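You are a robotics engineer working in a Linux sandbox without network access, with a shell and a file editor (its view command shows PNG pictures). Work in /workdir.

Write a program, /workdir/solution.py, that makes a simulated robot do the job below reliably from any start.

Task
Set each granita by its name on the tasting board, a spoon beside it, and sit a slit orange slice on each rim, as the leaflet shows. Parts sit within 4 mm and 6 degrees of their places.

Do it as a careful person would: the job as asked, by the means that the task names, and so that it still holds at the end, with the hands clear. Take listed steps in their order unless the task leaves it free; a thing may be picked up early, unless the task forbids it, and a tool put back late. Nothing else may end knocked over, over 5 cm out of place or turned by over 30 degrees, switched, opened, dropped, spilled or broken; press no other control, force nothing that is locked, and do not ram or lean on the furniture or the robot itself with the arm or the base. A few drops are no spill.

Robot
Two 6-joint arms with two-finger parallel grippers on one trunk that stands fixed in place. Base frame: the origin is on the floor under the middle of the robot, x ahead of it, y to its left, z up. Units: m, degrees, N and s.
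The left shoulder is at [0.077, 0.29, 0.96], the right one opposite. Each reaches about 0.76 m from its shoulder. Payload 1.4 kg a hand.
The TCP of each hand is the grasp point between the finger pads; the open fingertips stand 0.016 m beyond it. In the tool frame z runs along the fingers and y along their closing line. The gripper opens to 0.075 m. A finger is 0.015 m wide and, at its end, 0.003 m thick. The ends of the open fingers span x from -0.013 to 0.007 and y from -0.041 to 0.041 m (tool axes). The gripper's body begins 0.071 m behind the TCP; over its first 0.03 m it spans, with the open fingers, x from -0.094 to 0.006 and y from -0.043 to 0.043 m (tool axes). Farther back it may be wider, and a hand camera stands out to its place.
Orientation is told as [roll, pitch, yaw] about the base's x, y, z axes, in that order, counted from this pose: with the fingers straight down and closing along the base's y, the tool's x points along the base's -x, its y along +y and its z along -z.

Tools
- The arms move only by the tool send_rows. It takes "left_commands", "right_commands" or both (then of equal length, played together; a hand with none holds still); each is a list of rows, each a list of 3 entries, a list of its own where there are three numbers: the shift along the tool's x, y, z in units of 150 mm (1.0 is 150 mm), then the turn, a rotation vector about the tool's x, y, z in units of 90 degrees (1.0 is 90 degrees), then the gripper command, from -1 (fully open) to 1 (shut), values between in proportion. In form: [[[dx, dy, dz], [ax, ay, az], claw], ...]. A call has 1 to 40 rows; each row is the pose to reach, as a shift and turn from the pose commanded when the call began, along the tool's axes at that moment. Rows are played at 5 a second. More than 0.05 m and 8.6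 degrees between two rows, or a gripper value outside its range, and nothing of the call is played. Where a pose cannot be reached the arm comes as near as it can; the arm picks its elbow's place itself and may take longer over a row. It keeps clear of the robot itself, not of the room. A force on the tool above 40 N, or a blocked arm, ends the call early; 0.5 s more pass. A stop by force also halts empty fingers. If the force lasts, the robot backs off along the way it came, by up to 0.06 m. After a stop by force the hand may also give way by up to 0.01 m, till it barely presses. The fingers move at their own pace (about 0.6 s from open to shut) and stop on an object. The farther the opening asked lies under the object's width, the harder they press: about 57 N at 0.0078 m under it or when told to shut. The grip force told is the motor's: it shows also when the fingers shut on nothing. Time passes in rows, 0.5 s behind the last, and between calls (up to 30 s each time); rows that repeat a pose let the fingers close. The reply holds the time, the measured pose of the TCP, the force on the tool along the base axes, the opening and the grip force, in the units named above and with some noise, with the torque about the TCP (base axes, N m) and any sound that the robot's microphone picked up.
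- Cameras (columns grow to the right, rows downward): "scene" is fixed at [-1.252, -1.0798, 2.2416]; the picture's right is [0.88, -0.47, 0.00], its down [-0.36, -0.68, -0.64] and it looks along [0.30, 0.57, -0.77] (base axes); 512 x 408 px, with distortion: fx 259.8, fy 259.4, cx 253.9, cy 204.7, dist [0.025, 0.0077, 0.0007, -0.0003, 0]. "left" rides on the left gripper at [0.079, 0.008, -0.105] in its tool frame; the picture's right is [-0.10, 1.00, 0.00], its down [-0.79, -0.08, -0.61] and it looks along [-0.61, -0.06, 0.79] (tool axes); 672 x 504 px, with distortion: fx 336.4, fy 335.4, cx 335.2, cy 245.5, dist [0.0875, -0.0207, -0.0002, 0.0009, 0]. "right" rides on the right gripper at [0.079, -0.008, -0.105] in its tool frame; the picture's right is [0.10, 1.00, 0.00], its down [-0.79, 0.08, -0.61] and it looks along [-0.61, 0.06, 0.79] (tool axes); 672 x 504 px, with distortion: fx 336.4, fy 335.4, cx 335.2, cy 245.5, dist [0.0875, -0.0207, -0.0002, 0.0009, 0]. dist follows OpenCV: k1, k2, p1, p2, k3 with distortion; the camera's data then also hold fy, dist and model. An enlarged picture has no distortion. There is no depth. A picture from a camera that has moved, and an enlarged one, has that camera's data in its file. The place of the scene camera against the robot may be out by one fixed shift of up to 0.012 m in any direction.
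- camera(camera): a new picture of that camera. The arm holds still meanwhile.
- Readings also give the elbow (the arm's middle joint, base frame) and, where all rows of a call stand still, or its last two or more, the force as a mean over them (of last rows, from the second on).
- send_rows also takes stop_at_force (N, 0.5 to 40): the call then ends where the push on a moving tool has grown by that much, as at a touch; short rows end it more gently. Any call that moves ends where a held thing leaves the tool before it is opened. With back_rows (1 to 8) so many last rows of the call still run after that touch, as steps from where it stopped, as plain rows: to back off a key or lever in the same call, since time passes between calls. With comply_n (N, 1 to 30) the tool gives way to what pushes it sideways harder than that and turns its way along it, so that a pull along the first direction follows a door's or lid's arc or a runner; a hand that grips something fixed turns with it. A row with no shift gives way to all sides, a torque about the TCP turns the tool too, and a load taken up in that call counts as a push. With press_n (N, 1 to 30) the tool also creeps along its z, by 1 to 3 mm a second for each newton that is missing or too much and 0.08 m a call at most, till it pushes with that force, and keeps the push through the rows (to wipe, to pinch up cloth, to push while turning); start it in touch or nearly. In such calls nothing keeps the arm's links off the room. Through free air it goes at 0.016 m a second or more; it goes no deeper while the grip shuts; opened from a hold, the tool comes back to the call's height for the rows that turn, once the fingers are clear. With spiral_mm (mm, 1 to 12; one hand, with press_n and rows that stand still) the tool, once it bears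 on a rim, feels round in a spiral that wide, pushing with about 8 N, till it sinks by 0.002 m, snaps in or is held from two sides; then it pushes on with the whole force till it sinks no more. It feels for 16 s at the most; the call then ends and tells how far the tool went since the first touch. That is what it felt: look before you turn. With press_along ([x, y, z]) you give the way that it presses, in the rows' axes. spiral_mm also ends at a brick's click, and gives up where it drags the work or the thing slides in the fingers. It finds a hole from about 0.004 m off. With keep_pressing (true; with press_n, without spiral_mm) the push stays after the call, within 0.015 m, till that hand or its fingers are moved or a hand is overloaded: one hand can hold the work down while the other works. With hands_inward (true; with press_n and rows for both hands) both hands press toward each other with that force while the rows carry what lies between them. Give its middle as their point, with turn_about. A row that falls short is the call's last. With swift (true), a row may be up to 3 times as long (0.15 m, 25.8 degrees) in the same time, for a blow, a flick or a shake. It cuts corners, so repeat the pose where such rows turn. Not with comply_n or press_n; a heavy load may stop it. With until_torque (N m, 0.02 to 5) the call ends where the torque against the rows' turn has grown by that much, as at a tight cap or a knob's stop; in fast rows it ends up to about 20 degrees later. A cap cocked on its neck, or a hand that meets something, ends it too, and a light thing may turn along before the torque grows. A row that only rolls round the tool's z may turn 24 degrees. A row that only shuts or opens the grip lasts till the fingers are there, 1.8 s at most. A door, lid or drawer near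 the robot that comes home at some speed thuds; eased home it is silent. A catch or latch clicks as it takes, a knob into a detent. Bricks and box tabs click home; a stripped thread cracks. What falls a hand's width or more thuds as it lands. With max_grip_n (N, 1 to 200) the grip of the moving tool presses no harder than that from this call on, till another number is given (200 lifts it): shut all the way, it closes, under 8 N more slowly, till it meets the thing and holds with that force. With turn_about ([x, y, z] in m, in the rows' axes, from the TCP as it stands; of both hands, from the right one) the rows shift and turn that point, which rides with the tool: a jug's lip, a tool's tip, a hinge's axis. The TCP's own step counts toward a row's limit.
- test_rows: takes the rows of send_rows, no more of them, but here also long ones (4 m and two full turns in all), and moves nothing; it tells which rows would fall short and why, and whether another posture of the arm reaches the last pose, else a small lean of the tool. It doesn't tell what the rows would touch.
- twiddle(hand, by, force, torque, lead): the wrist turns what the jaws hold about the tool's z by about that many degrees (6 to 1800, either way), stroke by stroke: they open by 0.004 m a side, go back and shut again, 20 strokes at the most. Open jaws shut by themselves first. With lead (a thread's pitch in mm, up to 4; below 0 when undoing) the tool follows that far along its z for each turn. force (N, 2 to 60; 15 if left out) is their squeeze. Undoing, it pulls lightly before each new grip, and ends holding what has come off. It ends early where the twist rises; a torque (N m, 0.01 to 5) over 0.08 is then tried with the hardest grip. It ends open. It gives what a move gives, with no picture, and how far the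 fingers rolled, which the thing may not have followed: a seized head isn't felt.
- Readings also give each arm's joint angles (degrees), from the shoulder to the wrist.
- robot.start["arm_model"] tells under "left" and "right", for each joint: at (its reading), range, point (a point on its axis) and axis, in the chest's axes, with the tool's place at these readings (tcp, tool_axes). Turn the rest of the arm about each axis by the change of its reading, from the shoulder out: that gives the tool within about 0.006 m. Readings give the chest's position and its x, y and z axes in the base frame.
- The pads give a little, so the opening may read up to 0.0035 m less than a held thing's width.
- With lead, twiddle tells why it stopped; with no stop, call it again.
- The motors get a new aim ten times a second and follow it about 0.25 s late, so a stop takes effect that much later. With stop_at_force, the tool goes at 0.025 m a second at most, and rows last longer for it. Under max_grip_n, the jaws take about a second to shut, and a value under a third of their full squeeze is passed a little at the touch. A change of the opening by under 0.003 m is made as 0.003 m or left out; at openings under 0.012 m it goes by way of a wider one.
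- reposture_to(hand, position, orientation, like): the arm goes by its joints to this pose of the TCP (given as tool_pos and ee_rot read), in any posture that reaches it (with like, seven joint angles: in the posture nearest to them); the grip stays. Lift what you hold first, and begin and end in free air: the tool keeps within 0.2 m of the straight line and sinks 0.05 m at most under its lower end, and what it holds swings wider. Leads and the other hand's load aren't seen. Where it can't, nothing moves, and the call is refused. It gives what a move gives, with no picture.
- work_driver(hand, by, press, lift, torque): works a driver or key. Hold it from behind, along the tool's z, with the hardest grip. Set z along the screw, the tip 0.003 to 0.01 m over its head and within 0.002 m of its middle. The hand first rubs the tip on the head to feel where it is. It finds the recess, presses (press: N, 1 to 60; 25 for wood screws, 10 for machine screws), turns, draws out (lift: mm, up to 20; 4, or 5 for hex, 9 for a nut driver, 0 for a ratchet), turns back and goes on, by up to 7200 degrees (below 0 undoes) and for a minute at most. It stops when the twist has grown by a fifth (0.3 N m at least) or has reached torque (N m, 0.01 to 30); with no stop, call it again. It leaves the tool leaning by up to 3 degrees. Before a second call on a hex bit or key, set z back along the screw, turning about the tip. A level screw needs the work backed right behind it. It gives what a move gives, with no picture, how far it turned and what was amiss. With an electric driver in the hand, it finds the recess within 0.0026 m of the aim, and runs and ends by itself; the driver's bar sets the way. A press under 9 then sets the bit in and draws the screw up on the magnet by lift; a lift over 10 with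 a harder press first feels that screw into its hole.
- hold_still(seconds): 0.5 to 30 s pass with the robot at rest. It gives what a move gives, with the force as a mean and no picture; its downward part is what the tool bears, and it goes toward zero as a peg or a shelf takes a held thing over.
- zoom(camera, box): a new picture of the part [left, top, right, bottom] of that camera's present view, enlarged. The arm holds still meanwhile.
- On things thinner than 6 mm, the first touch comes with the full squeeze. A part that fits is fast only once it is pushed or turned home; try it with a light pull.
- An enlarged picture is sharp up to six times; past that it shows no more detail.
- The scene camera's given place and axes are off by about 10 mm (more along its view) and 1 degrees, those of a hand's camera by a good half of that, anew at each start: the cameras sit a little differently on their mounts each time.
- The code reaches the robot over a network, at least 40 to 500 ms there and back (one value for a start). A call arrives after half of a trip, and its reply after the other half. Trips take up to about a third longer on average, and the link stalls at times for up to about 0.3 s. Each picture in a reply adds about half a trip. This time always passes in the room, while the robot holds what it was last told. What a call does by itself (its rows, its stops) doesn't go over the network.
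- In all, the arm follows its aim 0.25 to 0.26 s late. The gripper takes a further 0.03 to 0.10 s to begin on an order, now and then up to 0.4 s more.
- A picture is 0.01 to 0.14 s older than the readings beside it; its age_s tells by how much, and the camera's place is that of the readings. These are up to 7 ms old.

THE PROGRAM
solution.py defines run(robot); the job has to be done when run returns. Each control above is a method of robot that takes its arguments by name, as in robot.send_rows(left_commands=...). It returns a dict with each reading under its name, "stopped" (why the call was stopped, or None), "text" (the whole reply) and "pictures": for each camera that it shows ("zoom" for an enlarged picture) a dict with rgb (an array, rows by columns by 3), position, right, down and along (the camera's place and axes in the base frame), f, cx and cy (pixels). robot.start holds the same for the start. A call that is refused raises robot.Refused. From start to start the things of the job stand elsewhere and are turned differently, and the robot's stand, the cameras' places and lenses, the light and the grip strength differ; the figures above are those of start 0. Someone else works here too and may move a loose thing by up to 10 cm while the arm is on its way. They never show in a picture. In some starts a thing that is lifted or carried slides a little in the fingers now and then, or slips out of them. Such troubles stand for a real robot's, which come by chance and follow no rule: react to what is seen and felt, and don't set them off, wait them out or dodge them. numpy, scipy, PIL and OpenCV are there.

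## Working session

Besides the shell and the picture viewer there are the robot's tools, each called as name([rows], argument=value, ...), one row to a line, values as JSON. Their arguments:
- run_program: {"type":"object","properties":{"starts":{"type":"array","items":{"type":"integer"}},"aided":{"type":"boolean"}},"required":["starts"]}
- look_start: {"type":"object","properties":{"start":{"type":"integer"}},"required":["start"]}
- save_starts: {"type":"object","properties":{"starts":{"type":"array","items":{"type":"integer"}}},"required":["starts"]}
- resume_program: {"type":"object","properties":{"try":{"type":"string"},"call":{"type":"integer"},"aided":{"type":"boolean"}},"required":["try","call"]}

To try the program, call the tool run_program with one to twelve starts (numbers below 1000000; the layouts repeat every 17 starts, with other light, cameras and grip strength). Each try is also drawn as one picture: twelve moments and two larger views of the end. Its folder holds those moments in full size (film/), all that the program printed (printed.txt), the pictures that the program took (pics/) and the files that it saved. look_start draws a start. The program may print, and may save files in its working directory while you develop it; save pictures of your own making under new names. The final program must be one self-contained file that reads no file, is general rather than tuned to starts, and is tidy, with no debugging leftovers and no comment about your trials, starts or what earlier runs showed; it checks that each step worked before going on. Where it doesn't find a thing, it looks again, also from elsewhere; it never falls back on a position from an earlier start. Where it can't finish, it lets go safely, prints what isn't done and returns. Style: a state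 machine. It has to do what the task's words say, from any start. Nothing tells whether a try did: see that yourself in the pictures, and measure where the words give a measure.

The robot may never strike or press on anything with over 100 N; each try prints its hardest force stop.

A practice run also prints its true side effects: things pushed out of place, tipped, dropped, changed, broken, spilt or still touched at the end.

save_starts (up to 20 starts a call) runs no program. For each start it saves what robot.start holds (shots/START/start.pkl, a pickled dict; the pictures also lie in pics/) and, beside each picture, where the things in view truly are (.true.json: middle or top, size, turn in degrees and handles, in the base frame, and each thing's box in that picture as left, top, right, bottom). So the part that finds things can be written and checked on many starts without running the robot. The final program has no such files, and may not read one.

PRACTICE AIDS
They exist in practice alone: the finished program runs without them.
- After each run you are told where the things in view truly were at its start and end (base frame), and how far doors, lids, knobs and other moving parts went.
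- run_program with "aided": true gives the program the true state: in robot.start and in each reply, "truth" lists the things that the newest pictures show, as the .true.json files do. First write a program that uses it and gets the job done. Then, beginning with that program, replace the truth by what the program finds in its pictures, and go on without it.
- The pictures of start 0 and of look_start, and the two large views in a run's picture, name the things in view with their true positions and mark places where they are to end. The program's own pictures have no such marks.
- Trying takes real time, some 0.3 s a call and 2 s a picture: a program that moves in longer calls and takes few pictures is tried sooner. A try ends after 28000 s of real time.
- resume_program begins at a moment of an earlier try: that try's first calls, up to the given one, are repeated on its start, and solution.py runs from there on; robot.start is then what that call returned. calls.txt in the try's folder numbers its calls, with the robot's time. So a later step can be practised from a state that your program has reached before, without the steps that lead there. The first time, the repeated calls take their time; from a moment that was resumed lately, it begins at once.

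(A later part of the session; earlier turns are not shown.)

```bash
cd /workdir && cat src/90_job.py
```

```text
# ---------------------------------------------------------------- the job

STEPS = ("spoon", "glass", "slice")                                          # in the leaflet's order
SQUEEZE = {"spoon": (0.0, 25), "glass": (0.0, 30), "slice": (0.0285, 4)}     # opening asked, most force in N
WEIGHT = {"spoon": 0.1, "glass": 1.8, "slice": 0.0}
TOLERANCE = {"spoon": (3.0, 4.0), "glass": (2.8, 2.5), "slice": (2.8, 4.0)}  # mm, degrees; the rest is for measuring
PATIENCE = 40                                                                # setbacks before giving up


def aligned(kind, pose, like):
    """Of the poses in which a thing looks the same, the one that is nearest to another."""
    turned = pose @ (rz(np.arange(0, 360, 0.25)) if kind == "glass" else GRIPS[kind].turns)
    return turned[np.linalg.norm(gap(like, turned)[:, 3:], axis=1).argmin()]


def sits_at(thing, place):
    miss = gap(place.pose(), aligned(thing.kind, thing.pose, place.pose()))
    return all(np.linalg.norm(miss.reshape(2, 3), axis=1) < TOLERANCE[thing.kind])


def squashed(axis, width):
    """A slice's outline when it is pressed to a width along one of its own axes."""
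    give = np.clip(1 - width / MM / (2 * SLICE_RADIUS), 0, 0.25)
    return lambda eye: [(kind, lines - give * (lines @ axis)[..., None] * axis) for kind, lines in slice_edges(eye)]


class Job(Cell):
    """A state machine: each state does one step, checks it and returns the next state."""

    def __init__(self, robot):
        super().__init__(robot)
        self.refused = robot.Refused
        self.places, self.names, self.done = [], {}, {}
        self.thing = self.place = self.origin = self.hint = None
        self.hold = None    # pose in the tool's axes of the thing in the fingers
        self.setbacks, self.searches, self.handled = 0, 0, collections.Counter()

    def run(self):
        state = self.survey
        while state:
            try:
                state = state()
            except (Setback, self.refused) as setback:
                print("Setback:", setback)
                self.setbacks += 1
                if state == self.finish:
                    state = self.report
                else:
                    state = self.recover if self.setbacks < (PATIENCE if self.places else 4) else self.finish

    # ------------------------------------------------------------ states

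    def survey(self):
        """Find the board, calibrate on it and read which granita goes where."""
        views = self.find_board(8 * self.setbacks)
        flavours = read_names(self.board.pose, views)
        if flavours is None:
            raise Setback("the names on the board could not be read")
        for k, flavour in enumerate(flavours):
            recess = Place("glass", self.board, recess_pose(k), flavour)
            for place in (Place("spoon", self.board, slot_pose(k)), recess, Place("slice", Thing("glass", recess.pose()), ON_RIM)):
                self.places.append(place)
                self.names[place] = f"the {flavour} {place.kind}"
        return self.take_stock

    def take_stock(self):
        """Look over the table afresh for everything that is not yet in its place."""
        views = self.scan(60 * bool(self.things or self.searches), self.hint)
        self.things, self.hint = list(self.done.values()), None
        self.identify(views)
        return self.choose

    def choose(self):
        """Pick the next move of the leaflet's earliest unfinished step."""
        wanting = [place for place in self.places if place not in self.done]
        if not wanting:
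            return self.review
        kind = min((place.kind for place in wanting), key=STEPS.index)
        loose = [thing for thing in self.every(kind) if thing not in self.done.values()]
        choice = loose and next_move(self.arms, loose, [place for place in wanting if place.kind == kind],
                                     self.berths(kind, loose), self.obstacles(), self.whim)
        if not choice:
            self.searches += 1
            return self.take_stock if self.searches < 5 else self.finish
        self.thing, self.place, arm = choice
        self.hint = self.thing.middle()
        if not self.inspect(self.thing, arm):
            raise Setback(f"a {kind} is not where it was seen")
        return self.check if sits_at(self.thing, self.place) else self.pick

    def pick(self):
        """Take hold of the chosen thing and lift it."""
        arm, thing, grips = self.arm, self.thing, GRIPS[self.thing.kind]
        at_start, turns = grip_costs(arm, grips, thing.pose, self.obstacles(thing))
        costs = at_start + grip_costs(arm, grips, self.place.pose(), self.obstacles(thing))[0] + grips.costs + self.whim(thing)
        self.handled[thing.kind] += 1
        if not np.isfinite(costs.min()):
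            return self.choose
        grip, thing.pose = grips.poses[costs.argmin()], thing.pose @ turns[costs.argmin()]
        arm.jaws(self.widest(thing.pose @ grip))
        self.travel(arm, arm.solve(backed_off(thing.pose @ grip, grips.approach)))
        self.edge(thing.pose @ grip, [grips.approach])
        pose, fit = locate(EDGES[thing.kind], thing.pose, [self.look_at(thing)], STRAY)
        if fit.seen > 0.3:
            if fit.match < MATCH - 0.1:
                raise Setback(f"a {thing.kind} is not where it was seen")
            thing.pose = pose
        self.edge(thing.pose @ grip, [0.4 * grips.approach, 0])
        self.origin = Place(thing.kind, self.board, inv(self.board.pose) @ thing.pose)
        self.hold = inv(arm.tool()) @ thing.pose
        arm.grip(*SQUEEZE[thing.kind])
        if not self.feels_load():
            raise Setback(f"the fingers missed a {thing.kind}")
        arm.weight, arm.load_at = WEIGHT[thing.kind], move(thing.middle(self.hold))
        for share in (0.3, 0.65, 1) if thing.kind == "slice" else (1,):
            self.steer(shift(0, 0, share * grips.lift) @ self.origin.pose(), (1.5, 1.5, 2.5), tries=3)
        self.look_in_hand()
        return self.transfer

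    def transfer(self):
        """Carry the thing to just above its place."""
        arm, thing, grips = self.arm, self.thing, GRIPS[self.thing.kind]
        ends = self.place.pose() @ grips.turns
        q = arm.solve(np.array([ends, shift(0, 0, grips.lift) @ ends]) @ inv(self.hold))
        room = clearance(arm, q[0], grips.opening, self.obstacles(thing))
        costs = strain(arm, q).max(axis=0) + 3 * np.exp(-room / 2)
        if costs.min() > 40:
            raise Setback(f"a {thing.kind} cannot be set down the way it is held")
        self.travel(arm, q[1, costs.argmin()], 14, thing, load=carry(self.hold, hull(thing.kind)), level=thing.kind == "glass")
        return self.put

    def put(self):
        """Sight the thing against its place, lower it home and let go."""
        thing, support = self.thing, self.place.support
        end = aligned(thing.kind, self.place.pose(), self.arm.tool() @ self.hold)
        local, above = inv(support.pose) @ end, shift(0, 0, 0.023 if thing.kind == "slice" else 0.014)
        for _ in range(3):
            self.steer(above @ end, (1, 1, 2))
            pose, fit = locate(EDGES[support.kind], support.pose, [self.look_in_hand(support)], STRAY)
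            end = (pose if fit.match > MATCH else support.pose) @ local
            if np.abs(gap(thing.pose, above @ end)).max() < 4:
                break
        {"spoon": self.lay, "glass": self.seat, "slice": self.hang}[thing.kind](end)
        thing.pose = support.pose @ local
        self.let_go()
        self.hint = thing.middle()
        if not self.inspect(thing, self.arm):
            raise Setback(f"a {thing.kind} is not where it was put")
        return self.check

    def check(self):
        """Tick off a thing that sits at its own place; any other is taken up again."""
        self.hint = None
        if self.place in self.places and self.place.flavour == self.thing.flavour and sits_at(self.thing, self.place):
            self.done[self.place], self.thing.pose, self.searches = self.thing, self.place.pose(), 0
            self.handled[self.thing.kind] = 0
        return self.choose if max(self.handled.values(), default=0) < 12 else self.finish

    def review(self):
        """Look at everything once more, in case later work has disturbed it."""
        for k in range(0, len(self.places), 3):
            spoon, glass, slice_ = setting = [self.done[place] for place in self.places[k:k + 3]]
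            views = []
            for turn in (20, -15):
                if self.face(self.nearer_arm(glass.middle()), glass.middle(), 0.27, 55, bearing(spoon.pose[:3, 0]) + turn):
                    views.append(self.look_at(glass, spoon, slice_))
            for place, thing in zip(self.places[k:], setting):
                thing.pose, fit = locate(EDGES[thing.kind], thing.pose, views, np.divide(AT_REST[thing.kind], 2))
                if fit.match < MATCH or not sits_at(thing, place):
                    thing.pose = place.pose()
                    if not self.inspect(thing) or not sits_at(thing, place):
                        del self.done[place]
        self.setbacks += 1
        return self.choose if len(self.done) < len(self.places) and self.setbacks < PATIENCE else self.finish

    def recover(self):
        """After a setback: go on with or put back what is still held; else clear the hand and look again."""
        if not self.places:
            return self.survey
        if self.hold is not None and self.feels_load() and self.place is not self.origin:
            self.place = self.origin
            self.look_in_hand()
            return self.transfer
        self.clear_hand()
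        return self.take_stock

    def finish(self):
        if self.places:
            self.clear_hand()
            self.travel(self.arm, parked(self.arm))
        return self.report

    def report(self):
        missing = [self.names[place] for place in self.places if place not in self.done] if self.places else ["everything"]
        print("Not done: " + ", ".join(missing) if missing else "The tasting board is set.")

    # ------------------------------------------------------------ helpers of the states

    def berths(self, kind, loose):
        """Spots where a thing can be set down to be gripped anew, besides the free places of its kind."""
        if kind == "spoon":
            return [Place(kind, rest, shift(x * MM, 0, 0.009) @ rz(90)) for rest in self.every("rest") for x in range(-60, 61, 30)]
        if kind == "glass":
            return []
        flat = [Thing("table", move(thing.middle())) for thing in loose if lies_flat(thing)]
        flat += [Thing("table", rest.pose @ shift(0, -0.006, 0.0065)) for rest in self.every("rest") if flat]
        return ([Place(kind, place.support, rz(turn) @ ON_RIM) for place in self.places[2::3] for turn in (-30, 35, 70)]
                + [Place(kind, self.board, inv(self.board.pose) @ spot.pose @ rz(turn)) for spot in flat for turn in range(0, 360, 45)])

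    def whim(self, thing):
        """Random costs for the grips, so that a kind of thing that keeps failing is not taken the same way again."""
        return self.chance.uniform(0, 0.7 * max(0, self.handled[thing.kind] - 1), len(GRIPS[thing.kind].costs))

    def widest(self, tool):
        """How far the fingers can open round the thing in hand without crowding others."""
        openings = GRIPS[self.thing.kind].opening + np.array([6, 4, 2, 0]) * MM
        rooms = [clearance(self.arm, self.arm.solve(tool[None]), opening, self.obstacles(self.thing))[0] for opening in openings]
        return openings[-1] if self.thing.kind == "glass" else openings[np.argmax(np.array(rooms) >= min(2, rooms[-1] - 0.2))]

    def edge(self, tool, distances):
        """Move the open fingers along their way to or from a grip, keeping them centred on the thing."""
        axes = np.eye(4)
        axes[:3, 1], axes[:3, 2] = tool[:3, 1], backed_off(tool, 1)[:3, 3] - tool[:3, 3]
        axes[:3, 0] = np.cross(axes[:3, 1], axes[:3, 2])
        for far in distances:
            self.arm.glide(backed_off(tool, far))
            self.arm.settle(backed_off(tool, far), (1.5, 0.8, 2.5) if far else (1, 0.8, 0.8), axes=axes)

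    def steer(self, pose, within, point=np.eye(4), **options):
        """Move the held thing until a frame on it is at a pose, within so many mm."""
        self.arm.glide(pose @ inv(self.hold @ point))
        self.arm.settle(pose, within, point=self.hold @ point, **options)

    def feels_load(self):
        return self.arm.width > 0.0015 and self.arm.squeeze > 0.8

    def look_in_hand(self, *more):
        """Measure how the thing sits in the fingers; returns the view, with the thing left out of account."""
        arm, thing = self.arm, self.thing
        thing.pose = arm.tool() @ self.hold
        view = self.look_at(thing, *more)
        shape = squashed(self.hold[1, :3], arm.width) if thing.kind == "slice" else EDGES[thing.kind]
        pose, fit = locate(shape, arm.tool() @ self.hold, [view], IN_HAND[thing.kind])
        if fit.match < MATCH and fit.seen > 0.3:
            raise Setback(f"a {thing.kind} is not seen in the fingers")
        thing.pose, self.hold = pose, inv(arm.tool()) @ pose
        return view.mask([carry(pose, hull(thing.kind))] * (thing.kind != "spoon"))

    def lay(self, end):
        self.steer(shift(0, 0, 0.007) @ end, (0.8, 0.8, 2))
        self.steer(shift(0, 0, -0.001) @ end, (1, 1, 1.8), tries=3)

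    def seat(self, end):
        """The recess is barely wider than the foot, so its near edge is dipped in and drawn to the wall first."""
        toe, dip = shift(-FOOT_RADIUS * MM, 0, 0), ry(-6)
        self.steer(end @ toe @ shift(0.003, 0, 0.008) @ dip, (1.2, 0.5, 1.5), toe, axes=end)
        self.steer(end @ toe @ shift(0.003, 0, 0.001) @ dip, (1.5, 0.6, 1.0), toe, axes=end, tries=5)
        self.steer(end @ toe @ shift(-0.002, 0, 0.001) @ dip, (1.6, 1.0, 1.2), toe, axes=end, tries=3)
        self.arm.weight /= 3
        self.arm.glide(end @ toe @ shift(-0.002, 0, 0) @ inv(self.hold @ toe), learn=0)

    def hang(self, end):
        for height, play in ((0.021, 0.6), (0.013, 0.7), (0.006, 0.9)):
            self.steer(shift(0, 0, height) @ end, (play, 2, 1), axes=end, tries=4)
        self.steer(end, (1, 0.9, 0.9), axes=end, tries=4)

    def let_go(self):
        arm, far = self.arm, GRIPS[self.thing.kind].approach
        arm.weight, self.hold = 0.0, None
        arm.jaws(self.widest(arm.tool()), 3)
        arm.sag = np.clip(arm.sag, -0.3, 0.1)
        self.edge(arm.tool(), [0.4 * far, far])

    def clear_hand(self):
        """If the fingers may hold something, lower it till it is nearly down, and open them."""
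        if self.hold is not None:
            self.thing.pose = self.arm.tool() @ self.hold
            self.hint = self.thing.middle() * [1, 1, 0] + BOARD_TOP * UP
            drops = shift(0, 0, -np.arange(0, 0.2, 0.002)) @ self.arm.tool()
            q = self.arm.solve(drops)
            room = clearance(self.arm, q, self.arm.width, self.obstacles(self.thing), carry(self.hold, hull(self.thing.kind)))
            self.hold = None
            if self.feels_load():
                self.arm.glide(drops[np.argmax((room < 0) | (self.arm.spare(q).min(axis=1) < 1))])
            self.let_go()


def run(robot):
    Job(robot).run()
```

```bash
cd /workdir && cat src/30_view.py src/40_shapes.py
```

```text
# ---------------------------------------------------------------- pictures

def sample(image, uv):
    """Bilinear values of an image at pixel positions of any array shape."""
    flat = np.asarray(uv, np.float32).reshape(-1, 2)
    padded = np.zeros((len(flat) // 1000 + 1) * 2000, np.float32).reshape(-1, 2)
    padded[:len(flat)] = flat
    values = cv2.remap(image, padded.reshape(-1, 1000, 2), None, cv2.INTER_LINEAR,
                       borderMode=cv2.BORDER_REPLICATE)
    return values.reshape((-1,) + image.shape[2:])[:len(flat)].reshape(uv.shape[:-1] + image.shape[2:])


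def lens(picture, rays):
    """Pixels of points given in the camera's frame; far outside the picture if out of sight."""
    depth = np.maximum(rays[..., 2], 1e-4)
    x, y = rays[..., 0] / depth, rays[..., 1] / depth
    if "dist" in picture:
        k1, k2, p1, p2, k3 = picture["dist"]
        r2 = np.minimum(x * x + y * y, 2.0)
        x, y = np.clip(x, -3, 3), np.clip(y, -3, 3)
        k = 1 + r2 * (k1 + r2 * (k2 + r2 * k3))
        x, y = (x * k + 2 * p1 * x * y + p2 * (r2 + 2 * x * x),
                y * k + p1 * (r2 + 2 * y * y) + 2 * p2 * x * y)
    return np.clip(np.stack([picture["cx"] + picture["f"] * x,
                             picture["cy"] + picture.get("fy", picture["f"]) * y], -1), -9e3, 9e3)


BLUR = {"edge": (0.6, 0.3), "outer": (0.6, 0.3), "hand": (0.6, 0.3), "wood": (2.5, 1.5), "lip": (0.7, 0.3), "peel": (0.9, 0.35)}


class View:
    """A hand camera's picture, with the arm's state at that moment."""

    def __init__(self, arm, picture):
        self.arm, self.picture = arm, picture
        self.read, self.lag, self.width = arm.read.copy(), arm.lag(), arm.width
        self.rgb = cv2.GaussianBlur(picture["rgb"].astype(np.float32), (0, 0), 0.7)
        self.free = np.zeros(self.rgb.shape[:2], np.uint8)
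        self.free[4:-4, 4:-4] = 1
        self.slope = None

    def mask(self, pieces, margin=4):
        """Leave out of account what some convex pieces, given as points of the room, cover."""
        hidden, eye = np.zeros_like(self.free), inv(self.camera())
        for piece in pieces:
            rays = carry(eye, piece)
            if (rays[:, 2] > 0.01).any():
                cv2.fillConvexPoly(hidden, cv2.convexHull(lens(self.picture, rays[rays[:, 2] > 0.01]).astype(np.int32)), 1)
        self.free &= 1 - cv2.dilate(hidden, np.ones((2 * margin + 1,) * 2))
        return self

    def mask_robot(self, margin=4):
        self.free[4:-4, 4:-4] = 1
        tool = self.camera() @ inv(self.arm.mount)
        return self.mask([carry(tool, piece) for piece in hand_pieces(self.width)] + [BEAM_TOP], margin)

    def peel(self):
        return peel_likeness(self.rgb)

    def grain(self):
        return grain(cv2.GaussianBlur(self.rgb, (0, 0), 0.7))

    def camera(self, error=0.0):
        return self.arm.tool(self.arm.true_joints(self.read, self.lag) + error) @ self.arm.mount

    def shows(self, rays):
        return (sample(self.free, lens(self.picture, rays)) > 0) & (rays[..., 2] > 0.02)

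    def at(self, points, image=None):
        """The picture's values at points of the room, and which of them it shows."""
        rays = carry(inv(self.camera()), points)
        return sample(self.rgb if image is None else image, lens(self.picture, rays)), self.shows(rays)

    def across(self, kind, uv, normal, reach, scale):
        """Strength of an edge of this kind along each normal, where 1 is just about telling."""
        pad = 6 + int(2 * scale)
        spots = uv[:, None] + np.arange(-reach - pad, reach + pad + 1)[:, None] * normal[:, None]
        if kind == "hand":
            return np.abs(np.sum(sample(self.slope, spots) * normal[:, None], axis=2))[:, pad:-pad] / 0.15
        along = normal[:, None, ::-1] * [-1.5, 1.5]
        rgb = sample(self.rgb, np.array([spots - along, spots, spots + along])).mean(axis=0)
        smooth = ndimage.gaussian_filter1d
        if kind == "wood":
            strength = -smooth(yellowness(rgb), 1.8, 1, order=1) / 0.015
        elif kind == "peel":
            strength = -smooth(orangeness(rgb), 1.2, 1, order=1) / 0.025
        else:
            strength = np.linalg.norm(smooth(np.sqrt(rgb + 5), 0.7, 1, order=1), axis=2) / 0.15
        if kind == "outer":
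            strength = 3 * np.tanh(strength / 3) + 0.02 * strength
            beyond = np.max([np.roll(strength, -k, axis=1) for k in range(4, pad + 1)], axis=0)
            peaks = (strength > np.roll(strength, 1, axis=1)) & (strength >= np.roll(strength, -1, axis=1))
            strength = strength * ndimage.maximum_filter1d(peaks / np.maximum(1, 0.5 + beyond), 3, axis=1)
        if kind == "lip":
            half = max(1.3, 0.85 * scale)
            strength = np.sqrt(np.prod([ndimage.shift(strength, (0, s), order=1) for s in (half, -half)], axis=0))
            strength = smooth(strength, 0.4 * half, 1)
        return strength[:, pad:-pad]


def yellowness(rgb):
    return (rgb[..., 1] - rgb[..., 2]) / (rgb[..., 1] + rgb[..., 2] + 12)


def orangeness(rgb):
    return (rgb[..., 0] - rgb[..., 2]) / (rgb[..., 0] + rgb[..., 2] + 12)


def floor_grid(x, y, z, step):
    """Points of a level grid; rows run along y and columns along x."""
    xs, ys = np.meshgrid(np.arange(*x, step), np.arange(*y, step))
    return np.dstack([xs, ys, np.full_like(xs, z)])


def summits(score, apart, least):
    """Cells of a map's local maxima above a level, highest first."""
    cells = np.argwhere((score == ndimage.maximum_filter(score, 2 * apart + 1)) & (score > least))
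    return sorted(map(tuple, cells), key=lambda cell: -score[cell])


def strokes(corners, step):
    """Short strokes (pairs of points, m) spaced along a polyline that is given in mm."""
    corners = np.array(corners, float)
    along = np.r_[0, np.cumsum(np.linalg.norm(np.diff(corners, axis=0), axis=1))]
    count = max(1, round(along[-1] / step))
    at = (np.arange(count)[:, None] + [0.5, 0.52]) * along[-1] / count
    return np.stack([np.interp(at, along, c) for c in corners.T], -1) * MM


def circle(radius, z, count=48, centre=(0, 0), span=(0, 360)):
    """Strokes along a level circle that is given in mm, anticlockwise."""
    a = np.radians(span[0] + (np.arange(count)[:, None] + [0.5, 0.52]) * (span[1] - span[0]) / count)
    return np.stack([centre[0] + radius * np.cos(a), centre[1] + radius * np.sin(a), z + 0 * a], -1) * MM


def rectangle(x, y, z):
    return strokes([(-x, -y, z), (x, -y, z), (x, y, z), (-x, y, z), (-x, -y, z)], 4)


def edge_peaks(strength, reach, count=4):
    """The strongest peaks in profiles across an outline: offsets in pixels and weights up to 1."""
    before, here, after = strength[:, :-2], strength[:, 1:-1], strength[:, 2:]
    middle = here.shape[1] // 2
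    peak = (here > before) & (here >= after) & (np.abs(np.arange(here.shape[1]) - middle) <= reach[:, None])
    offset = np.arange(here.shape[1]) - middle + 0.5 * (after - before) / np.maximum(2 * here - before - after, 1e-6)
    height = np.where(peak, np.maximum(here, 0), 0)
    best = np.argsort(-height, axis=1)[:, :count]
    height = np.take_along_axis(height, best, 1)
    weight = height ** 2 / (height ** 2 + 1) * (0.6 + 0.4 * height / (height[:, :1] + 1e-9))
    return np.where(height > 0, np.take_along_axis(offset, best, 1), 1e3), weight


def agree(J, offsets, weights, blur, x, scatter, tries):
    """The change of x that lays most strokes on a peak, annealed from several random starts."""
    changes = np.random.default_rng(0).normal(size=(tries, len(x))) * scatter
    changes[0] = 0
    widest = max(1.0, 0.5 * scatter * np.median(np.linalg.norm(J, axis=1) / blur))
    for width in list(np.geomspace(widest, 1.0, 7)) + [1.0, 1.0]:
        sigma = width * blur
        miss = offsets - (changes @ J.T)[:, :, None]
        likely = weights / (1 + (miss / sigma[:, None]) ** 2 / 4) ** 2
        pick = likely.argmax(axis=2)[:, :, None]
        miss, likely = np.take_along_axis(miss, pick, 2)[..., 0], np.take_along_axis(likely, pick, 2)[..., 0]
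        weighted = (0.5 * likely / sigma ** 2)[:, None, :] * J.T
        knowledge = weighted @ J + np.eye(len(x))
        changes += np.linalg.solve(knowledge, weighted @ miss[..., None] - (x + changes)[..., None])[..., 0]
    best = np.argmax(likely.sum(axis=1) - 0.5 * np.sum((x + changes) ** 2, axis=1))
    return changes[best], knowledge[best], likely[best], miss[best]


Fit = collections.namedtuple("Fit", "x covariance match seen")


def snap(shape, place, views, spread, start=None, scatters=(1.0, 0.25, 0.0), tries=24):
    """Fit a shape's outline to the edges in pictures.

    place(x, view) is the shape's pose in a camera's frame, spread the uncertainty of x (values
    or a matrix root), and shape(eye) gives (kind of edge, strokes) pairs as seen from a point.
    The result tells how well the visible strokes match, and what share of them is visible.
    """
    root = np.diag(spread) if np.ndim(spread) == 1 else spread
    x = np.zeros(root.shape[1]) if start is None else np.linalg.lstsq(root, start, rcond=None)[0]
    for scatter in scatters:
        parts, total = [], 0
        for view in views:
            T = place(root @ x, view)
            nudged = np.array([place(root @ (x + 0.01 * e), view) for e in np.eye(len(x))])
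            for kind, lines in shape(inv(T)[:3, 3]):
                total += len(lines)
                lines = lines[view.shows(carry(T, lines[:, 0]))]
                if not len(lines):
                    continue
                uv = lens(view.picture, carry(T, lines))
                normal = unit(uv[:, 1] - uv[:, 0])[:, ::-1] * [-1, 1]
                moved = lens(view.picture, lines[:, 0] @ nudged[:, :3, :3].transpose(0, 2, 1) + nudged[:, None, :3, 3])
                J = np.sum((moved - uv[:, 0]) * normal, axis=2).T / 0.01
                reach = np.minimum(2.5 * scatter * np.linalg.norm(J, axis=1), 70) + 4
                scale = view.picture["f"] * MM / carry(T, lines[:, 0])[:, 2]
                strength = view.across(kind, uv[:, 0], normal, int(reach.max()) + 1, scale.mean())
                parts.append((J, *edge_peaks(strength, reach), np.hypot(BLUR[kind][0], BLUR[kind][1] * scale)))
        if sum(len(part[0]) for part in parts) < 8:
            return Fit(root @ x, root @ root.T, 0.0, 0.0)
        change, knowledge, likely, _ = agree(*map(np.concatenate, zip(*parts)), x, scatter, tries if scatter else 1)
        x = x + change
    return Fit(root @ x, root @ np.linalg.solve(knowledge, root.T), likely.mean(), len(likely) / total)


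# ---------------------------------------------------------------- shapes, in mm

TABLE = 0.75
BOARD_TOP = TABLE + 0.018
BEAM_TOP = floor_grid((-0.11, 0.18), (-0.435, 0.44), 0.867, 0.029).reshape(-1, 3)
FINGER_BACK = [(8.1, 2.06, 8.9), (8.1, 4.0, -2.1), (8.25, 6.24, -15.35), (8.4, 13.94, -34.1), (8.5, 22.9, -56.1)]
FINGER_EDGE = [(-8.9, -0.1, 8.9), (-14.8, -0.14, 2.75), (-26.85, 0.5, -11.1), (-49.8, 2.12, -36.1)]
FINGER_TIP = [(8.8, 0.24, 9.9), (8.5, 1.1, 10.15)]


def hand_pieces(width):
    """Convex pieces of the gripper, as the hand's own camera sees it."""
    tip = FINGER_TIP + FINGER_BACK[:3] + FINGER_EDGE + [(8, 0, -15)]
    root = FINGER_BACK[2:] + FINGER_EDGE[2:] + [(8, 0, -15), (8.5, 28, -68), (-80, 2, -68)]
    pieces = [(np.array(part) * MM + [0, width / 2, 0]) * [1, side, 1] for part in (tip, root) for side in (1, -1)]
    return pieces + [np.array([(10, y, z) for y in (-50, 0, 50) for z in (-59, -85)]) * MM]


def open_fingers(eye):
    one = np.vstack([strokes(FINGER_BACK, 2), strokes(FINGER_EDGE, 3), strokes(FINGER_TIP, 0.3)]) + [0, OPEN / 2, 0]
    return [("hand", np.vstack([one, one * [1, -1, 1]]))]


PITCH, HOLLOW = 116, 4
RECESS, RECESS_RADIUS = (-198, 18), 29
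SLOT, SLOT_SIZE = (-142, 0), (29, 126.8)
BOARD_CORNERS = np.array([(-245, -75, 0), (245, -75, 0), (245, 75, 0), (-245, 75, 0)])


def board_sides(eye):
    """The board's upper edges, and for each whether the side below it faces the eye."""
    for a, b in zip(BOARD_CORNERS, np.roll(BOARD_CORNERS, -1, axis=0)):
        yield strokes([a, b], 9), np.cross(b - a, UP) @ (eye / MM - a) > 0


def board_outline(eye):
    return [("wood", np.vstack([edge - facing * 0.018 * UP for edge, facing in board_sides(eye)]))]


def hollow_rims():
    """Strokes round the recesses and slots, anticlockwise."""
    lines, (w, h) = [], np.array(SLOT_SIZE) / 2
    for k in range(4):
        x, y = SLOT[0] + k * PITCH, SLOT[1]
        lines.append(circle(RECESS_RADIUS, 0, 24, (RECESS[0] + k * PITCH, RECESS[1])))
        for s in (1, -1):
            lines += [strokes([(x + s * w, y - s * (h - 7), 0), (x + s * w, y + s * (h - 7), 0)], 12),
                      strokes([(x + s * 9, y + s * h, 0), (x - s * 9, y + s * h, 0)], 6)]
    return np.vstack(lines)


def board_edges(eye):
    rims = hollow_rims()
    inward = unit(np.cross(UP, rims[:, 1] - rims[:, 0]))
    walls = np.sum(inward * unit(eye - rims[:, 0]), axis=1) > 0.3
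    lines = [rims[walls], rims[walls] - HOLLOW * MM * UP, rims[~walls][::2]]
    for edge, facing in board_sides(eye):
        lines += [edge] + [edge[::2] - 0.018 * UP] * int(facing)
    return [("edge", np.vstack(lines))]


# The spoon lies on z = 0 with its bowl toward +x: place, half width and height of its edge.
SPOON = np.array([(-59.3, 0, 1.5), (-57.5, 3.8, 1.9), (-53, 5.2, 2), (-45, 4.9, 3.1), (-30, 3.8, 4.7), (-15, 2.6, 6.1),
                  (0, 1.8, 7.2), (10, 1.8, 7.3), (17, 1.9, 5.6), (21, 3.6, 4.1), (25, 8.4, 4.3), (31, 11.7, 5.3),
                  (38, 12.3, 6.7), (46, 11, 7.2), (53, 8.1, 7.2), (57.5, 4, 7.2), (58.9, 0, 7.4)])


def spoon_edges(eye):
    return [("edge", strokes(np.vstack([SPOON * [1, -1, 1], SPOON[-2::-1]]), 2.5))]


def rounded(lines, radius, eye):
    """The silhouette, to the right as the eye sees it, of a tube round some strokes."""
    return lines + radius * MM * unit(np.cross(lines[:, 1:] - lines[:, :1], eye - lines))


def unhidden(lines, eye, radius, low, high):
    """The strokes that an upright cylinder round the origin does not hide."""
    sight = lines[:, :1] / MM + unit(eye - lines[:, :1]) * np.arange(10, 120, 6)[:, None]
    inside = (np.hypot(sight[..., 0], sight[..., 1]) < radius) & (sight[..., 2] > low) & (sight[..., 2] < high)
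    return lines[~inside.any(axis=1)]


RIM_RADIUS, RIM_HEIGHT, FOOT_RADIUS = 37, 86, 28


def glass_edges(eye):
    """The lip, and the silhouettes of bowl, stem and foot."""
    towards, far = bearing(eye), np.hypot(*eye[:2]) / MM + 1
    half = np.degrees(np.arccos(min(1, (31 + 0.08 * eye[2] / MM) / far)))
    bowl, base = [], [circle(FOOT_RADIUS, 1, 48)]
    if half > 50:
        span = (towards - half, towards + half - 360 * (eye[2] < 0.036))
        bowl.append(rounded(circle(28.4, 41.9, 18, span=span), 6, eye))
        for side in (1, -1):
            bowl.append(carry(rz(towards + side * half), strokes([(34.5, 0, 44), (37.5, 0, 83)][::side], 3.5)))
            base.append(carry(rz(towards + side * 88), strokes([(7, 0, 12), (7, 0, 32)][::side], 2)))
    return [("lip", unhidden(circle(RIM_RADIUS, RIM_HEIGHT - 1, 64), eye, 21, 70, 102)),
            ("outer", np.vstack(bowl + [unhidden(np.vstack(base), eye, 35, 38, 86)]))]


def slot_pose(k):
    return shift((SLOT[0] + k * PITCH) * MM, SLOT[1] * MM, -HOLLOW * MM) @ rz(90)


def recess_pose(k):
    return shift((RECESS[0] + k * PITCH) * MM, RECESS[1] * MM, -HOLLOW * MM)


# A slice's z is its normal and its slit opens toward -y.
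SLICE_RADIUS, SLIT_END = 16, 3
ON_RIM = shift(-(RIM_RADIUS - 0.4) * MM, 0, (RIM_HEIGHT - SLIT_END) * MM) @ rx(90)


def on_rail(along):
    return shift(along * MM, 0, (34 - SLIT_END) * MM) @ rz(90) @ rx(90)


def slice_edges(eye):
    """The peel's silhouette, and the slit if a face is turned to the eye."""
    lines = circle(SLICE_RADIUS - 1.2, 0, 48, span=(-72, 252))
    lines = rounded(lines if eye[2] > 0 else lines[:, ::-1], 1, eye)
    lines[..., 2] += 0.15 * MM * np.sign(lines[:, :1, 2])
    if abs(unit(eye)[2]) > 0.7:
        half = np.array([(-3.7, -15.3, 0), (-1.6, -10.5, 0), (-1.6, SLIT_END, 0)])
        slit = strokes(np.vstack([half, half[::-1] * [-1, 1, 1]]), 1.8)
        lines = np.vstack([lines, slit if eye[2] > 0 else slit[:, ::-1]])
    return [("peel", lines)]


def rail_edges(eye):
    return [("edge", np.vstack([rectangle(75, 22, 4), strokes([(-70, 0, 34), (70, 0, 34)], 6)]))]


def rest_edges(eye):
    ends = [strokes([(x, -50, 5), (x, 50, 5)], 4) for x in (-85, 85)]
    return [("edge", np.vstack(ends + [strokes([(-80, y, 14), (80, y, 14)], 6) for y in (-51, -41, 28, 51)]))]


EDGES = {"spoon": spoon_edges, "glass": glass_edges, "slice": slice_edges, "rail": rail_edges, "rest": rest_edges,
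         "board": board_edges}
```

```bash
cd /workdir && cat src/50_calib.py src/60_locate.py
```

```text
# ---------------------------------------------------------------- finding the board, and calibrating on it

OFFSETS = np.array([0.7, 0.6, 0.6, 2.8, 2, 2.8])         # degrees by which the joints' readings may be out
JITTER = np.array([0.07, 0.05, 0.05, 0.08, 0.12, 0.1])   # degrees by which they stray from any model


def lock_board(place, view, spread):
    """Fit the board in one picture, both directly and by way of its wood-coloured silhouette."""
    rough = snap(board_outline, place, [view], spread, scatters=(1, 0.5))
    return max(snap(board_edges, place, [view], spread, scatters=(0.7, 0.2, 0.05, 0)),
               snap(board_edges, place, [view], spread, rough.x, (0.1, 0.03, 0)), key=lambda fit: fit.match)


def spot_board(views, step=0.008):
    """Rough pose of the board: the board-sized wood-coloured patch whose edges fit best, or None."""
    grid = floor_grid((-0.2, 1.1), (-1.0, 1.0), BOARD_TOP, step)
    tint, seen = 0.0, 0.0
    for view in views:
        rgb, shown = view.at(grid)
        wood = np.interp(yellowness(rgb), [0.05, 0.25, 0.38, 0.45], [0, 1, 1, 0]) * (rgb[..., 0] > 1.05 * rgb[..., 1])
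        tint, seen = tint + wood * shown, seen + shown
    tint = np.where(seen > 0, tint / np.maximum(seen, 1), 0.3).astype(np.float32)
    reachable = np.all([np.linalg.norm(grid - shoulder(hand), axis=2) < 0.92 for hand in SIDE], axis=0)
    window = floor_grid((-38 * step, 38.5 * step), (-38 * step, 38.5 * step), 0, step)
    yaws, scores = range(-160, -19, 4), []
    for yaw in yaws:
        beyond = (np.abs(carry(rz(-yaw), window)) - BOARD_CORNERS[2] * MM)[..., :2].max(axis=2)
        inside, round_it = beyond < 0, (beyond > 0.01) & (beyond < 0.045)
        scores.append(cv2.filter2D(tint, -1, inside / inside.sum() - round_it / round_it.sum()) * reachable)
    for cell in summits(np.max(scores, axis=0), 8, 0.05)[:4]:
        guess = move(grid[cell]) @ rz(yaws[np.argmax(scores, axis=0)[cell]])

        def place(x, view):
            return inv(view.camera(x[:6]) @ move(x[9:] * MM)) @ guess @ twist([x[6], x[7], 0, 0, 0, x[8]])

        fits = [lock_board(place, view, np.r_[OFFSETS, 25, 20, 4, 5, 5, 5]) for view in views]
        fits = [fit.x for fit in fits if fit.match > 0.68 and fit.seen > 0.4]
        if fits:
            x = np.median(fits, axis=0)
            return guess @ twist([x[6], x[7], 0, 0, 0, x[8]])
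    return None


def fit_mount(arm, views):
    """Place the camera on the hand by the fingers' outline, which all its pictures share."""
    tones = [np.sqrt(view.rgb.mean(axis=2) + 5) for view in views]
    common = View(arm, views[0].picture)
    common.slope = np.median([np.dstack([cv2.Sobel(t, -1, 1, 0), cv2.Sobel(t, -1, 0, 1)]) / 8 for t in tones], axis=0)
    told = arm.told_mounts[0]
    fit = snap(open_fingers, lambda x, view: inv(told @ twist(x)), [common], [5, 5, 8, 0.6, 0.6, 0.6],
               scatters=(1.3, 0.7, 0.2, 0), tries=40)
    arm.mount = told @ twist(fit.x)
    for view in views:
        view.mask_robot()
    return fit


def calibrate(arms, views, board):
    """Estimate both arms' reading errors and the board's pose, taking in one picture after another."""
    own = np.r_[OFFSETS, 0.6, 0.6, 0.6, 0.5, 0.5, 0.2, 0.1, 0.05, 0.5, 3, 2, 2, 0.3, 0.3, 0.25, 0.15, 0.05]
    spread = np.r_[own, own, 25, 25, 4]
    x, mounts = np.zeros(len(spread)), {arm: arm.mount for arm in arms}

    def apply(x, arm):
        e = x[arms.index(arm) * len(own):]
        arm.offset, arm.gain, arm.droop = e[:6], e[6:12], e[14]
        arm.wind_up = WIND_UP + [e[12], 0, 0, 0, e[13], 0]
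        arm.base = move(shoulder(arm.hand)) @ twist([*e[15:20], 0]) @ move(-shoulder(arm.hand))
        arm.mount = twist([0, 0, 0, *e[20:23]]) @ mounts[arm]
        return board @ twist([x[-3], x[-2], 0, 0, 0, x[-1]])

    def place(change, view):
        moved = apply(x + change[6:], view.arm)
        return inv(view.camera(change[:6])) @ moved

    matched = []
    for _ in range(2):
        covariance = np.diag(spread ** 2)
        trusted, matched = matched, []
        for view in trusted + [view for view in views if view not in trusted]:
            root = linalg.block_diag(np.diag(JITTER), np.linalg.cholesky(covariance))
            if view in trusted:
                fit = snap(board_edges, place, [view], root, scatters=(0.03, 0))
            else:
                fit = lock_board(place, view, root)
            if fit.match > 0.68 and fit.seen > 0.25:
                x, covariance = x + fit.x[6:], fit.covariance[6:, 6:]
                matched.append(view)
    return [apply(x, arm) for arm in arms][0], matched


# ---------------------------------------------------------------- finding things

MIDDLE = {"spoon": 0.005, "glass": 0.06, "slice": 0.0, "rail": 0.015, "rest": 0.01, "board": 0.0}   # height of a thing's middle
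FLAVOURS = {"passion fruit": (198, 172, 75), "raspberry": (150, 52, 65), "mint": (115, 165, 100), "coffee": (90, 62, 47)}


class Thing:
    def __init__(self, kind, pose, flavour=None):
        self.kind, self.pose, self.flavour = kind, pose, flavour

    def middle(self, pose=None):
        return carry(self.pose if pose is None else pose, MIDDLE[self.kind] * UP)


def locate(shape, guess, views, spread, wobble=0.15, **search):
    """Refine a thing's pose from several pictures; spread is in its own axes, in mm and degrees."""
    eyes = {view: (k, inv(view.camera())) for k, view in enumerate(views)}

    def place(x, view):
        k, eye = eyes[view]
        return twist([0, 0, 0, x[6 + 2 * k], x[7 + 2 * k], 0]) @ eye @ guess @ twist(x)

    fit = snap(shape, place, views, np.r_[spread, np.full(2 * len(views), wobble if views[1:] else 1e-3)], **search)
    return guess @ twist(fit.x), fit


def witnesses(views, point, count=4):
    """The nearest views that show a point and most of what is round it, from well above."""
    near = point + circle(25, 0, 8)[:, 0]
    lines = {view: view.camera()[:3, 3] - point for view in views if view.at(near)[1].mean() > 0.7}
    ranked = sorted(lines, key=lambda view: np.linalg.norm(lines[view]))
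    return [view for view in ranked if np.linalg.norm(lines[view]) < 0.62 and unit(lines[view])[2] > 0.35][:count]


def grain(rgb):
    """The direction of a picture's edges as doubled angles, in vectors that are longer the clearer the edge is."""
    dx, dy = (cv2.Sobel(np.sqrt(rgb + 5), -1, *axes) / 8 for axes in ((1, 0), (0, 1)))
    field = np.dstack([np.sum(dy * dy - dx * dx, axis=2), np.sum(-2 * dx * dy, axis=2)])
    return cv2.GaussianBlur(field / (np.sum(dx * dx + dy * dy, axis=2, keepdims=True) + 0.05), (0, 0), 0.8)


def pattern(lines):
    """The grain that strokes would give, weighted so that no one direction outvotes the others."""
    angle = np.radians(bearing(lines[:, 1] - lines[:, 0]))
    weight = np.sum(np.cos(angle - angle[:, None]) ** 12, axis=1) ** -0.8
    return np.c_[np.cos(2 * angle), np.sin(2 * angle)] * (weight / weight.sum())[:, None]


def evidence(kind, pose, views):
    """How well the pictures' grain follows a thing's outline, where 0 is chance and 1 is perfect."""
    total = 0.0
    for view in views:
        T = inv(view.camera()) @ pose
        rays = carry(T, np.vstack([lines for _, lines in EDGES[kind](inv(T)[:3, 3])]))
        uv = lens(view.picture, rays)
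        total += np.sum((sample(view.grain, uv[:, 0]) * pattern(uv))[view.shows(rays[:, 0])])
    return total / (len(views) + 0.3)


def warmth(rgb):
    """0 for the grey of steel or china, up to 1 for the colour of wood."""
    return np.float32(np.interp(orangeness(rgb), [0.06, 0.28], [0, 1]))


def sightings(view, search):
    """(score, pose) wherever the edges in a picture run along an outline that stands at some level."""
    x, y = view.camera()[:2, 3:] + [-0.45, 0.45]
    grid = floor_grid(x, y, search.level + search.outline[..., 2].mean(), search.step)
    cells = np.argwhere(view.at(grid[::10, ::10])[1]) * 10
    if len(cells) < 20:
        return []
    grid = grid[cells[:, 0].min():cells[:, 0].max() + 10, cells[:, 1].min():cells[:, 1].max() + 10]
    rgb, shown = view.at(grid)
    field, warm, scores = grain(rgb) * shown[..., None], cv2.blur(warmth(rgb), (9, 9)), []
    for yaw in search.yaws:
        turned = carry(rz(yaw), search.outline)
        spots = np.round(turned[:, 0, 1::-1] / search.step).astype(int)
        size = np.abs(spots).max(axis=0)
        kernel = np.zeros((*(2 * size + 1), 2), np.float32)
        np.add.at(kernel, tuple((spots + size).T), pattern(turned))
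        scores.append(sum(cv2.filter2D(field[..., k], -1, kernel[..., k], borderType=cv2.BORDER_CONSTANT) for k in (0, 1)))
        for spot in search.grey:
            scores[-1] -= 0.25 * np.roll(warm, -(carry(rz(yaw), spot)[1::-1] / search.step).astype(int), (0, 1))
    best, which = np.max(scores, axis=0), np.argmax(scores, axis=0)
    return [(best[cell], shift(*grid[cell][:2], search.level) @ rz(search.yaws[which[cell]]))
            for cell in summits(best, 8, 0.2)[:10]]


def flavour_at(pose, views):
    """The flavour whose colour a glass's heap has, or None."""
    heap = carry(pose, np.vstack([circle(r, z, 12)[:, 0] for r, z in ((5, 98), (9, 94), (12, 88))]))
    seen = np.vstack([rgb[shown] for rgb, shown in (view.at(heap) for view in views)] + [[(1, 1, 1)]])
    angles = {name: np.linalg.norm(unit(np.median(seen, axis=0)) - unit(rgb)) for name, rgb in FLAVOURS.items()}
    return min(angles, key=angles.get) if min(angles.values()) < 0.16 else None


# Spread tells how far off a sighting may be, in mm and degrees; grey lists spots that have no colour.
Search = collections.namedtuple("Search", "outline level yaws step spread grey")
SEARCH = {
    "spoon": Search(spoon_edges(UP)[0][1], TABLE + 0.009, range(0, 360, 4), 0.0015, [4, 4, 7, 4, 6, 3], [(0.04, 0, 0.003)]),
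    "glass": Search(circle(RIM_RADIUS, RIM_HEIGHT - 1, 100), TABLE + 0.005, [0], 0.0015, [5, 5, 8, 2, 2, 0.01], []),
    "rail": Search(rectangle(75, 22, 4), TABLE, range(0, 180, 3), 0.002, [3, 3, 1.5, 0.3, 0.3, 2], [(0, 0, 0.004)]),
    "rest": Search(rectangle(85, 53, 6), TABLE, range(0, 180, 3), 0.004, [4, 4, 1.5, 0.3, 0.3, 2], [(0, 0, 0.005)]),
}


def discover(kind, views, solids):
    """(evidence, thing) for the things of a kind that some pictures show outside the solids, the surest first."""
    search, found, tried = SEARCH[kind], [], []
    for score, guess in sorted((s for view in views for s in sightings(view, search)), key=lambda s: -s[0]):
        middle = Thing(kind, guess).middle()
        if len(tried) > 28 or any(np.abs(gap(guess, T)).max() < 4.5 for T in tried) or distance(middle, solids) < -8:
            continue
        tried.append(guess)
        near = witnesses(views, middle)
        for turn in (0, 180) if kind == "rest" else (0,):
            pose, fit = locate(EDGES[kind], guess @ rz(turn), near, search.spread, 0.25)
            if fit.seen > 0.4 and np.abs(fit.x[:6] / search.spread).max() < 5:
                warm = sum(warmth(view.at(carry(pose, spot))[0]) for view in near for spot in search.grey) / len(near)
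                found.append(((evidence(kind, pose, near) + fit.match) / 2 - 0.25 * warm,
                              Thing(kind, pose, flavour_at(pose, near) if kind == "glass" else None)))
    return distinct(found, 0.015)


def distinct(found, apart):
    kept = []
    for match, thing in sorted(found, key=lambda find: -find[0]):
        if all(np.linalg.norm(thing.middle() - other.middle()) > apart for _, other in kept):
            kept.append((match, thing))
    return kept


def peel_likeness(rgb):
    """How far small patches stand out in orange from what is round them, up to 1."""
    redness = (rgb[..., 0] - rgb[..., 1]) / (rgb[..., 0] + rgb[..., 1] + 12)
    tint = np.float32(np.maximum(orangeness(rgb) + redness, 0.12))
    tint -= cv2.morphologyEx(cv2.blur(tint, (5, 5)), cv2.MORPH_OPEN, np.ones((41, 41)))
    return np.float32(np.interp(tint, [0.08, 0.4], [0, 1]) * np.interp(yellowness(rgb), [0, 0.08], [0, 1]))


def disc_scores(poses, views):
    """How much more orange some slice-sized discs are within than round about, up to 1."""
    within = carry(poses, np.vstack([circle(14, 0, 16)[:, 0], circle(8, 0, 8)[:, 0]]))
    ring = carry(poses, circle(SLICE_RADIUS, 0, 16)[:, 0])
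    scores = np.zeros(len(poses))
    for view in views:
        sight = view.camera()[:3, 3] - poses[:, None, :3, 3]
        outward = unit(np.cross(np.roll(ring, -1, axis=1) - np.roll(ring, 1, axis=1), sight))
        outward *= np.sign(np.sum(poses[:, None, :3, 2] * sight, axis=2, keepdims=True))
        scores += view.at(within, view.peel)[0].mean(axis=1) - view.at(ring + 0.004 * outward, view.peel)[0].mean(axis=1)
    return scores / max(1, len(views))


def orient_slice(centre, views):
    """The likeliest pose of a slice near a point."""
    tilt, yaw = combinations((20, 45, 70, 90), range(0, 360, 10))
    turns = np.concatenate([np.eye(4)[None], rz(yaw) @ rx(tilt)])
    poses = (move(centre + np.transpose(combinations(*[(-3 * MM, 0, 3 * MM)] * 3)))[:, None] @ turns).reshape(-1, 4, 4)
    pose = poses[np.argmax(disc_scores(poses, views))]
    if abs(pose[2, 2]) > 0.5:
        turned = pose @ rz(np.arange(0, 360, 6))
        slit = carry(turned, strokes([(0, -5, 0), (0, -14, 0)], 1)[:, 0])
        pose = turned[np.argmin(sum(view.at(slit, view.peel)[0].mean(axis=1) for view in views))]
    return pose


def weigh_slice(guess, views):
    pose, fit = locate(slice_edges, guess, views, [3, 3, 3, 8, 8, 3], 0.25)
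    return min(fit.match, disc_scores(pose[None], views)[0] + 0.2), Thing("slice", pose)


def slices_on(rail, views):
    """(match, thing) for the slices that hang on a rail's blade."""
    near = witnesses(views, rail.middle())
    poses = rail.pose @ on_rail(np.arange(-70, 71))
    return distinct([weigh_slice(poses[cell], near) for cell in summits(disc_scores(poses, near), 8, 0.2)], 0.012)


def discover_slices(views, solids, step=0.004):
    """(match, thing) for the slices, found where the orange patches of several pictures meet in space."""
    levels = TABLE + np.array([2, 10, 19, 31, 45, 80, 97]) * MM
    grid = np.array([floor_grid((-0.1, 0.95), (-0.85, 0.85), level, step) for level in levels])
    orange, seen = 0.0, 0.0
    for view in views:
        value, shown = view.at(grid, cv2.dilate(view.peel, np.ones((5, 5))))
        orange, seen = orange + value * shown, seen + shown
    score = orange / (seen + 0.7)
    score[score > 0.1] *= distance(grid[score > 0.1], solids) > -3
    found = []
    for cell in summits(ndimage.gaussian_filter(score, (0, 0.8, 0.8)), 4, 0.3)[:24]:
        near = witnesses(views, grid[cell])
        if near[1:]:
            found.append(weigh_slice(orient_slice(grid[cell], near), near))
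    return distinct(found, 0.012)


def read_names(board, views):
    """The flavour printed before each recess, told by the lettering's size, or None if it is unclear.

    PASSION FRUIT takes two lines; the others are as wide as they are long.
    """
    sizes = []
    for k in range(4):
        plate = board @ recess_pose(k) @ shift(0, -0.061, HOLLOW * MM)
        grid = carry(plate, floor_grid((-0.039, 0.039), (-0.02, 0.02), 0, 0.0005))
        tones = [rgb.sum(axis=2) for rgb, shown in (view.at(grid) for view in witnesses(views, plate[:3, 3], 9)) if shown.all()]
        if len(tones) < 2:
            return None
        tone = np.median([tone / (ndimage.grey_closing(tone, 15) + 1) for tone in tones], axis=0)
        rows, columns = np.nonzero(tone < (1 + np.percentile(tone, 3)) / 2)
        sizes.append([np.ptp(np.percentile(spots, (3, 97))) for spots in (rows, columns)])
    heights, widths = np.transpose(sizes)
    order = np.argsort(np.where(heights == heights.max(), np.inf, widths))
    if heights.max() < 1.25 * np.sort(heights)[-2] or np.diff(widths[order[:3]]).min() < 4:
        return None
    return [sorted(FLAVOURS, key=len)[rank] for rank in np.argsort(order)]
```

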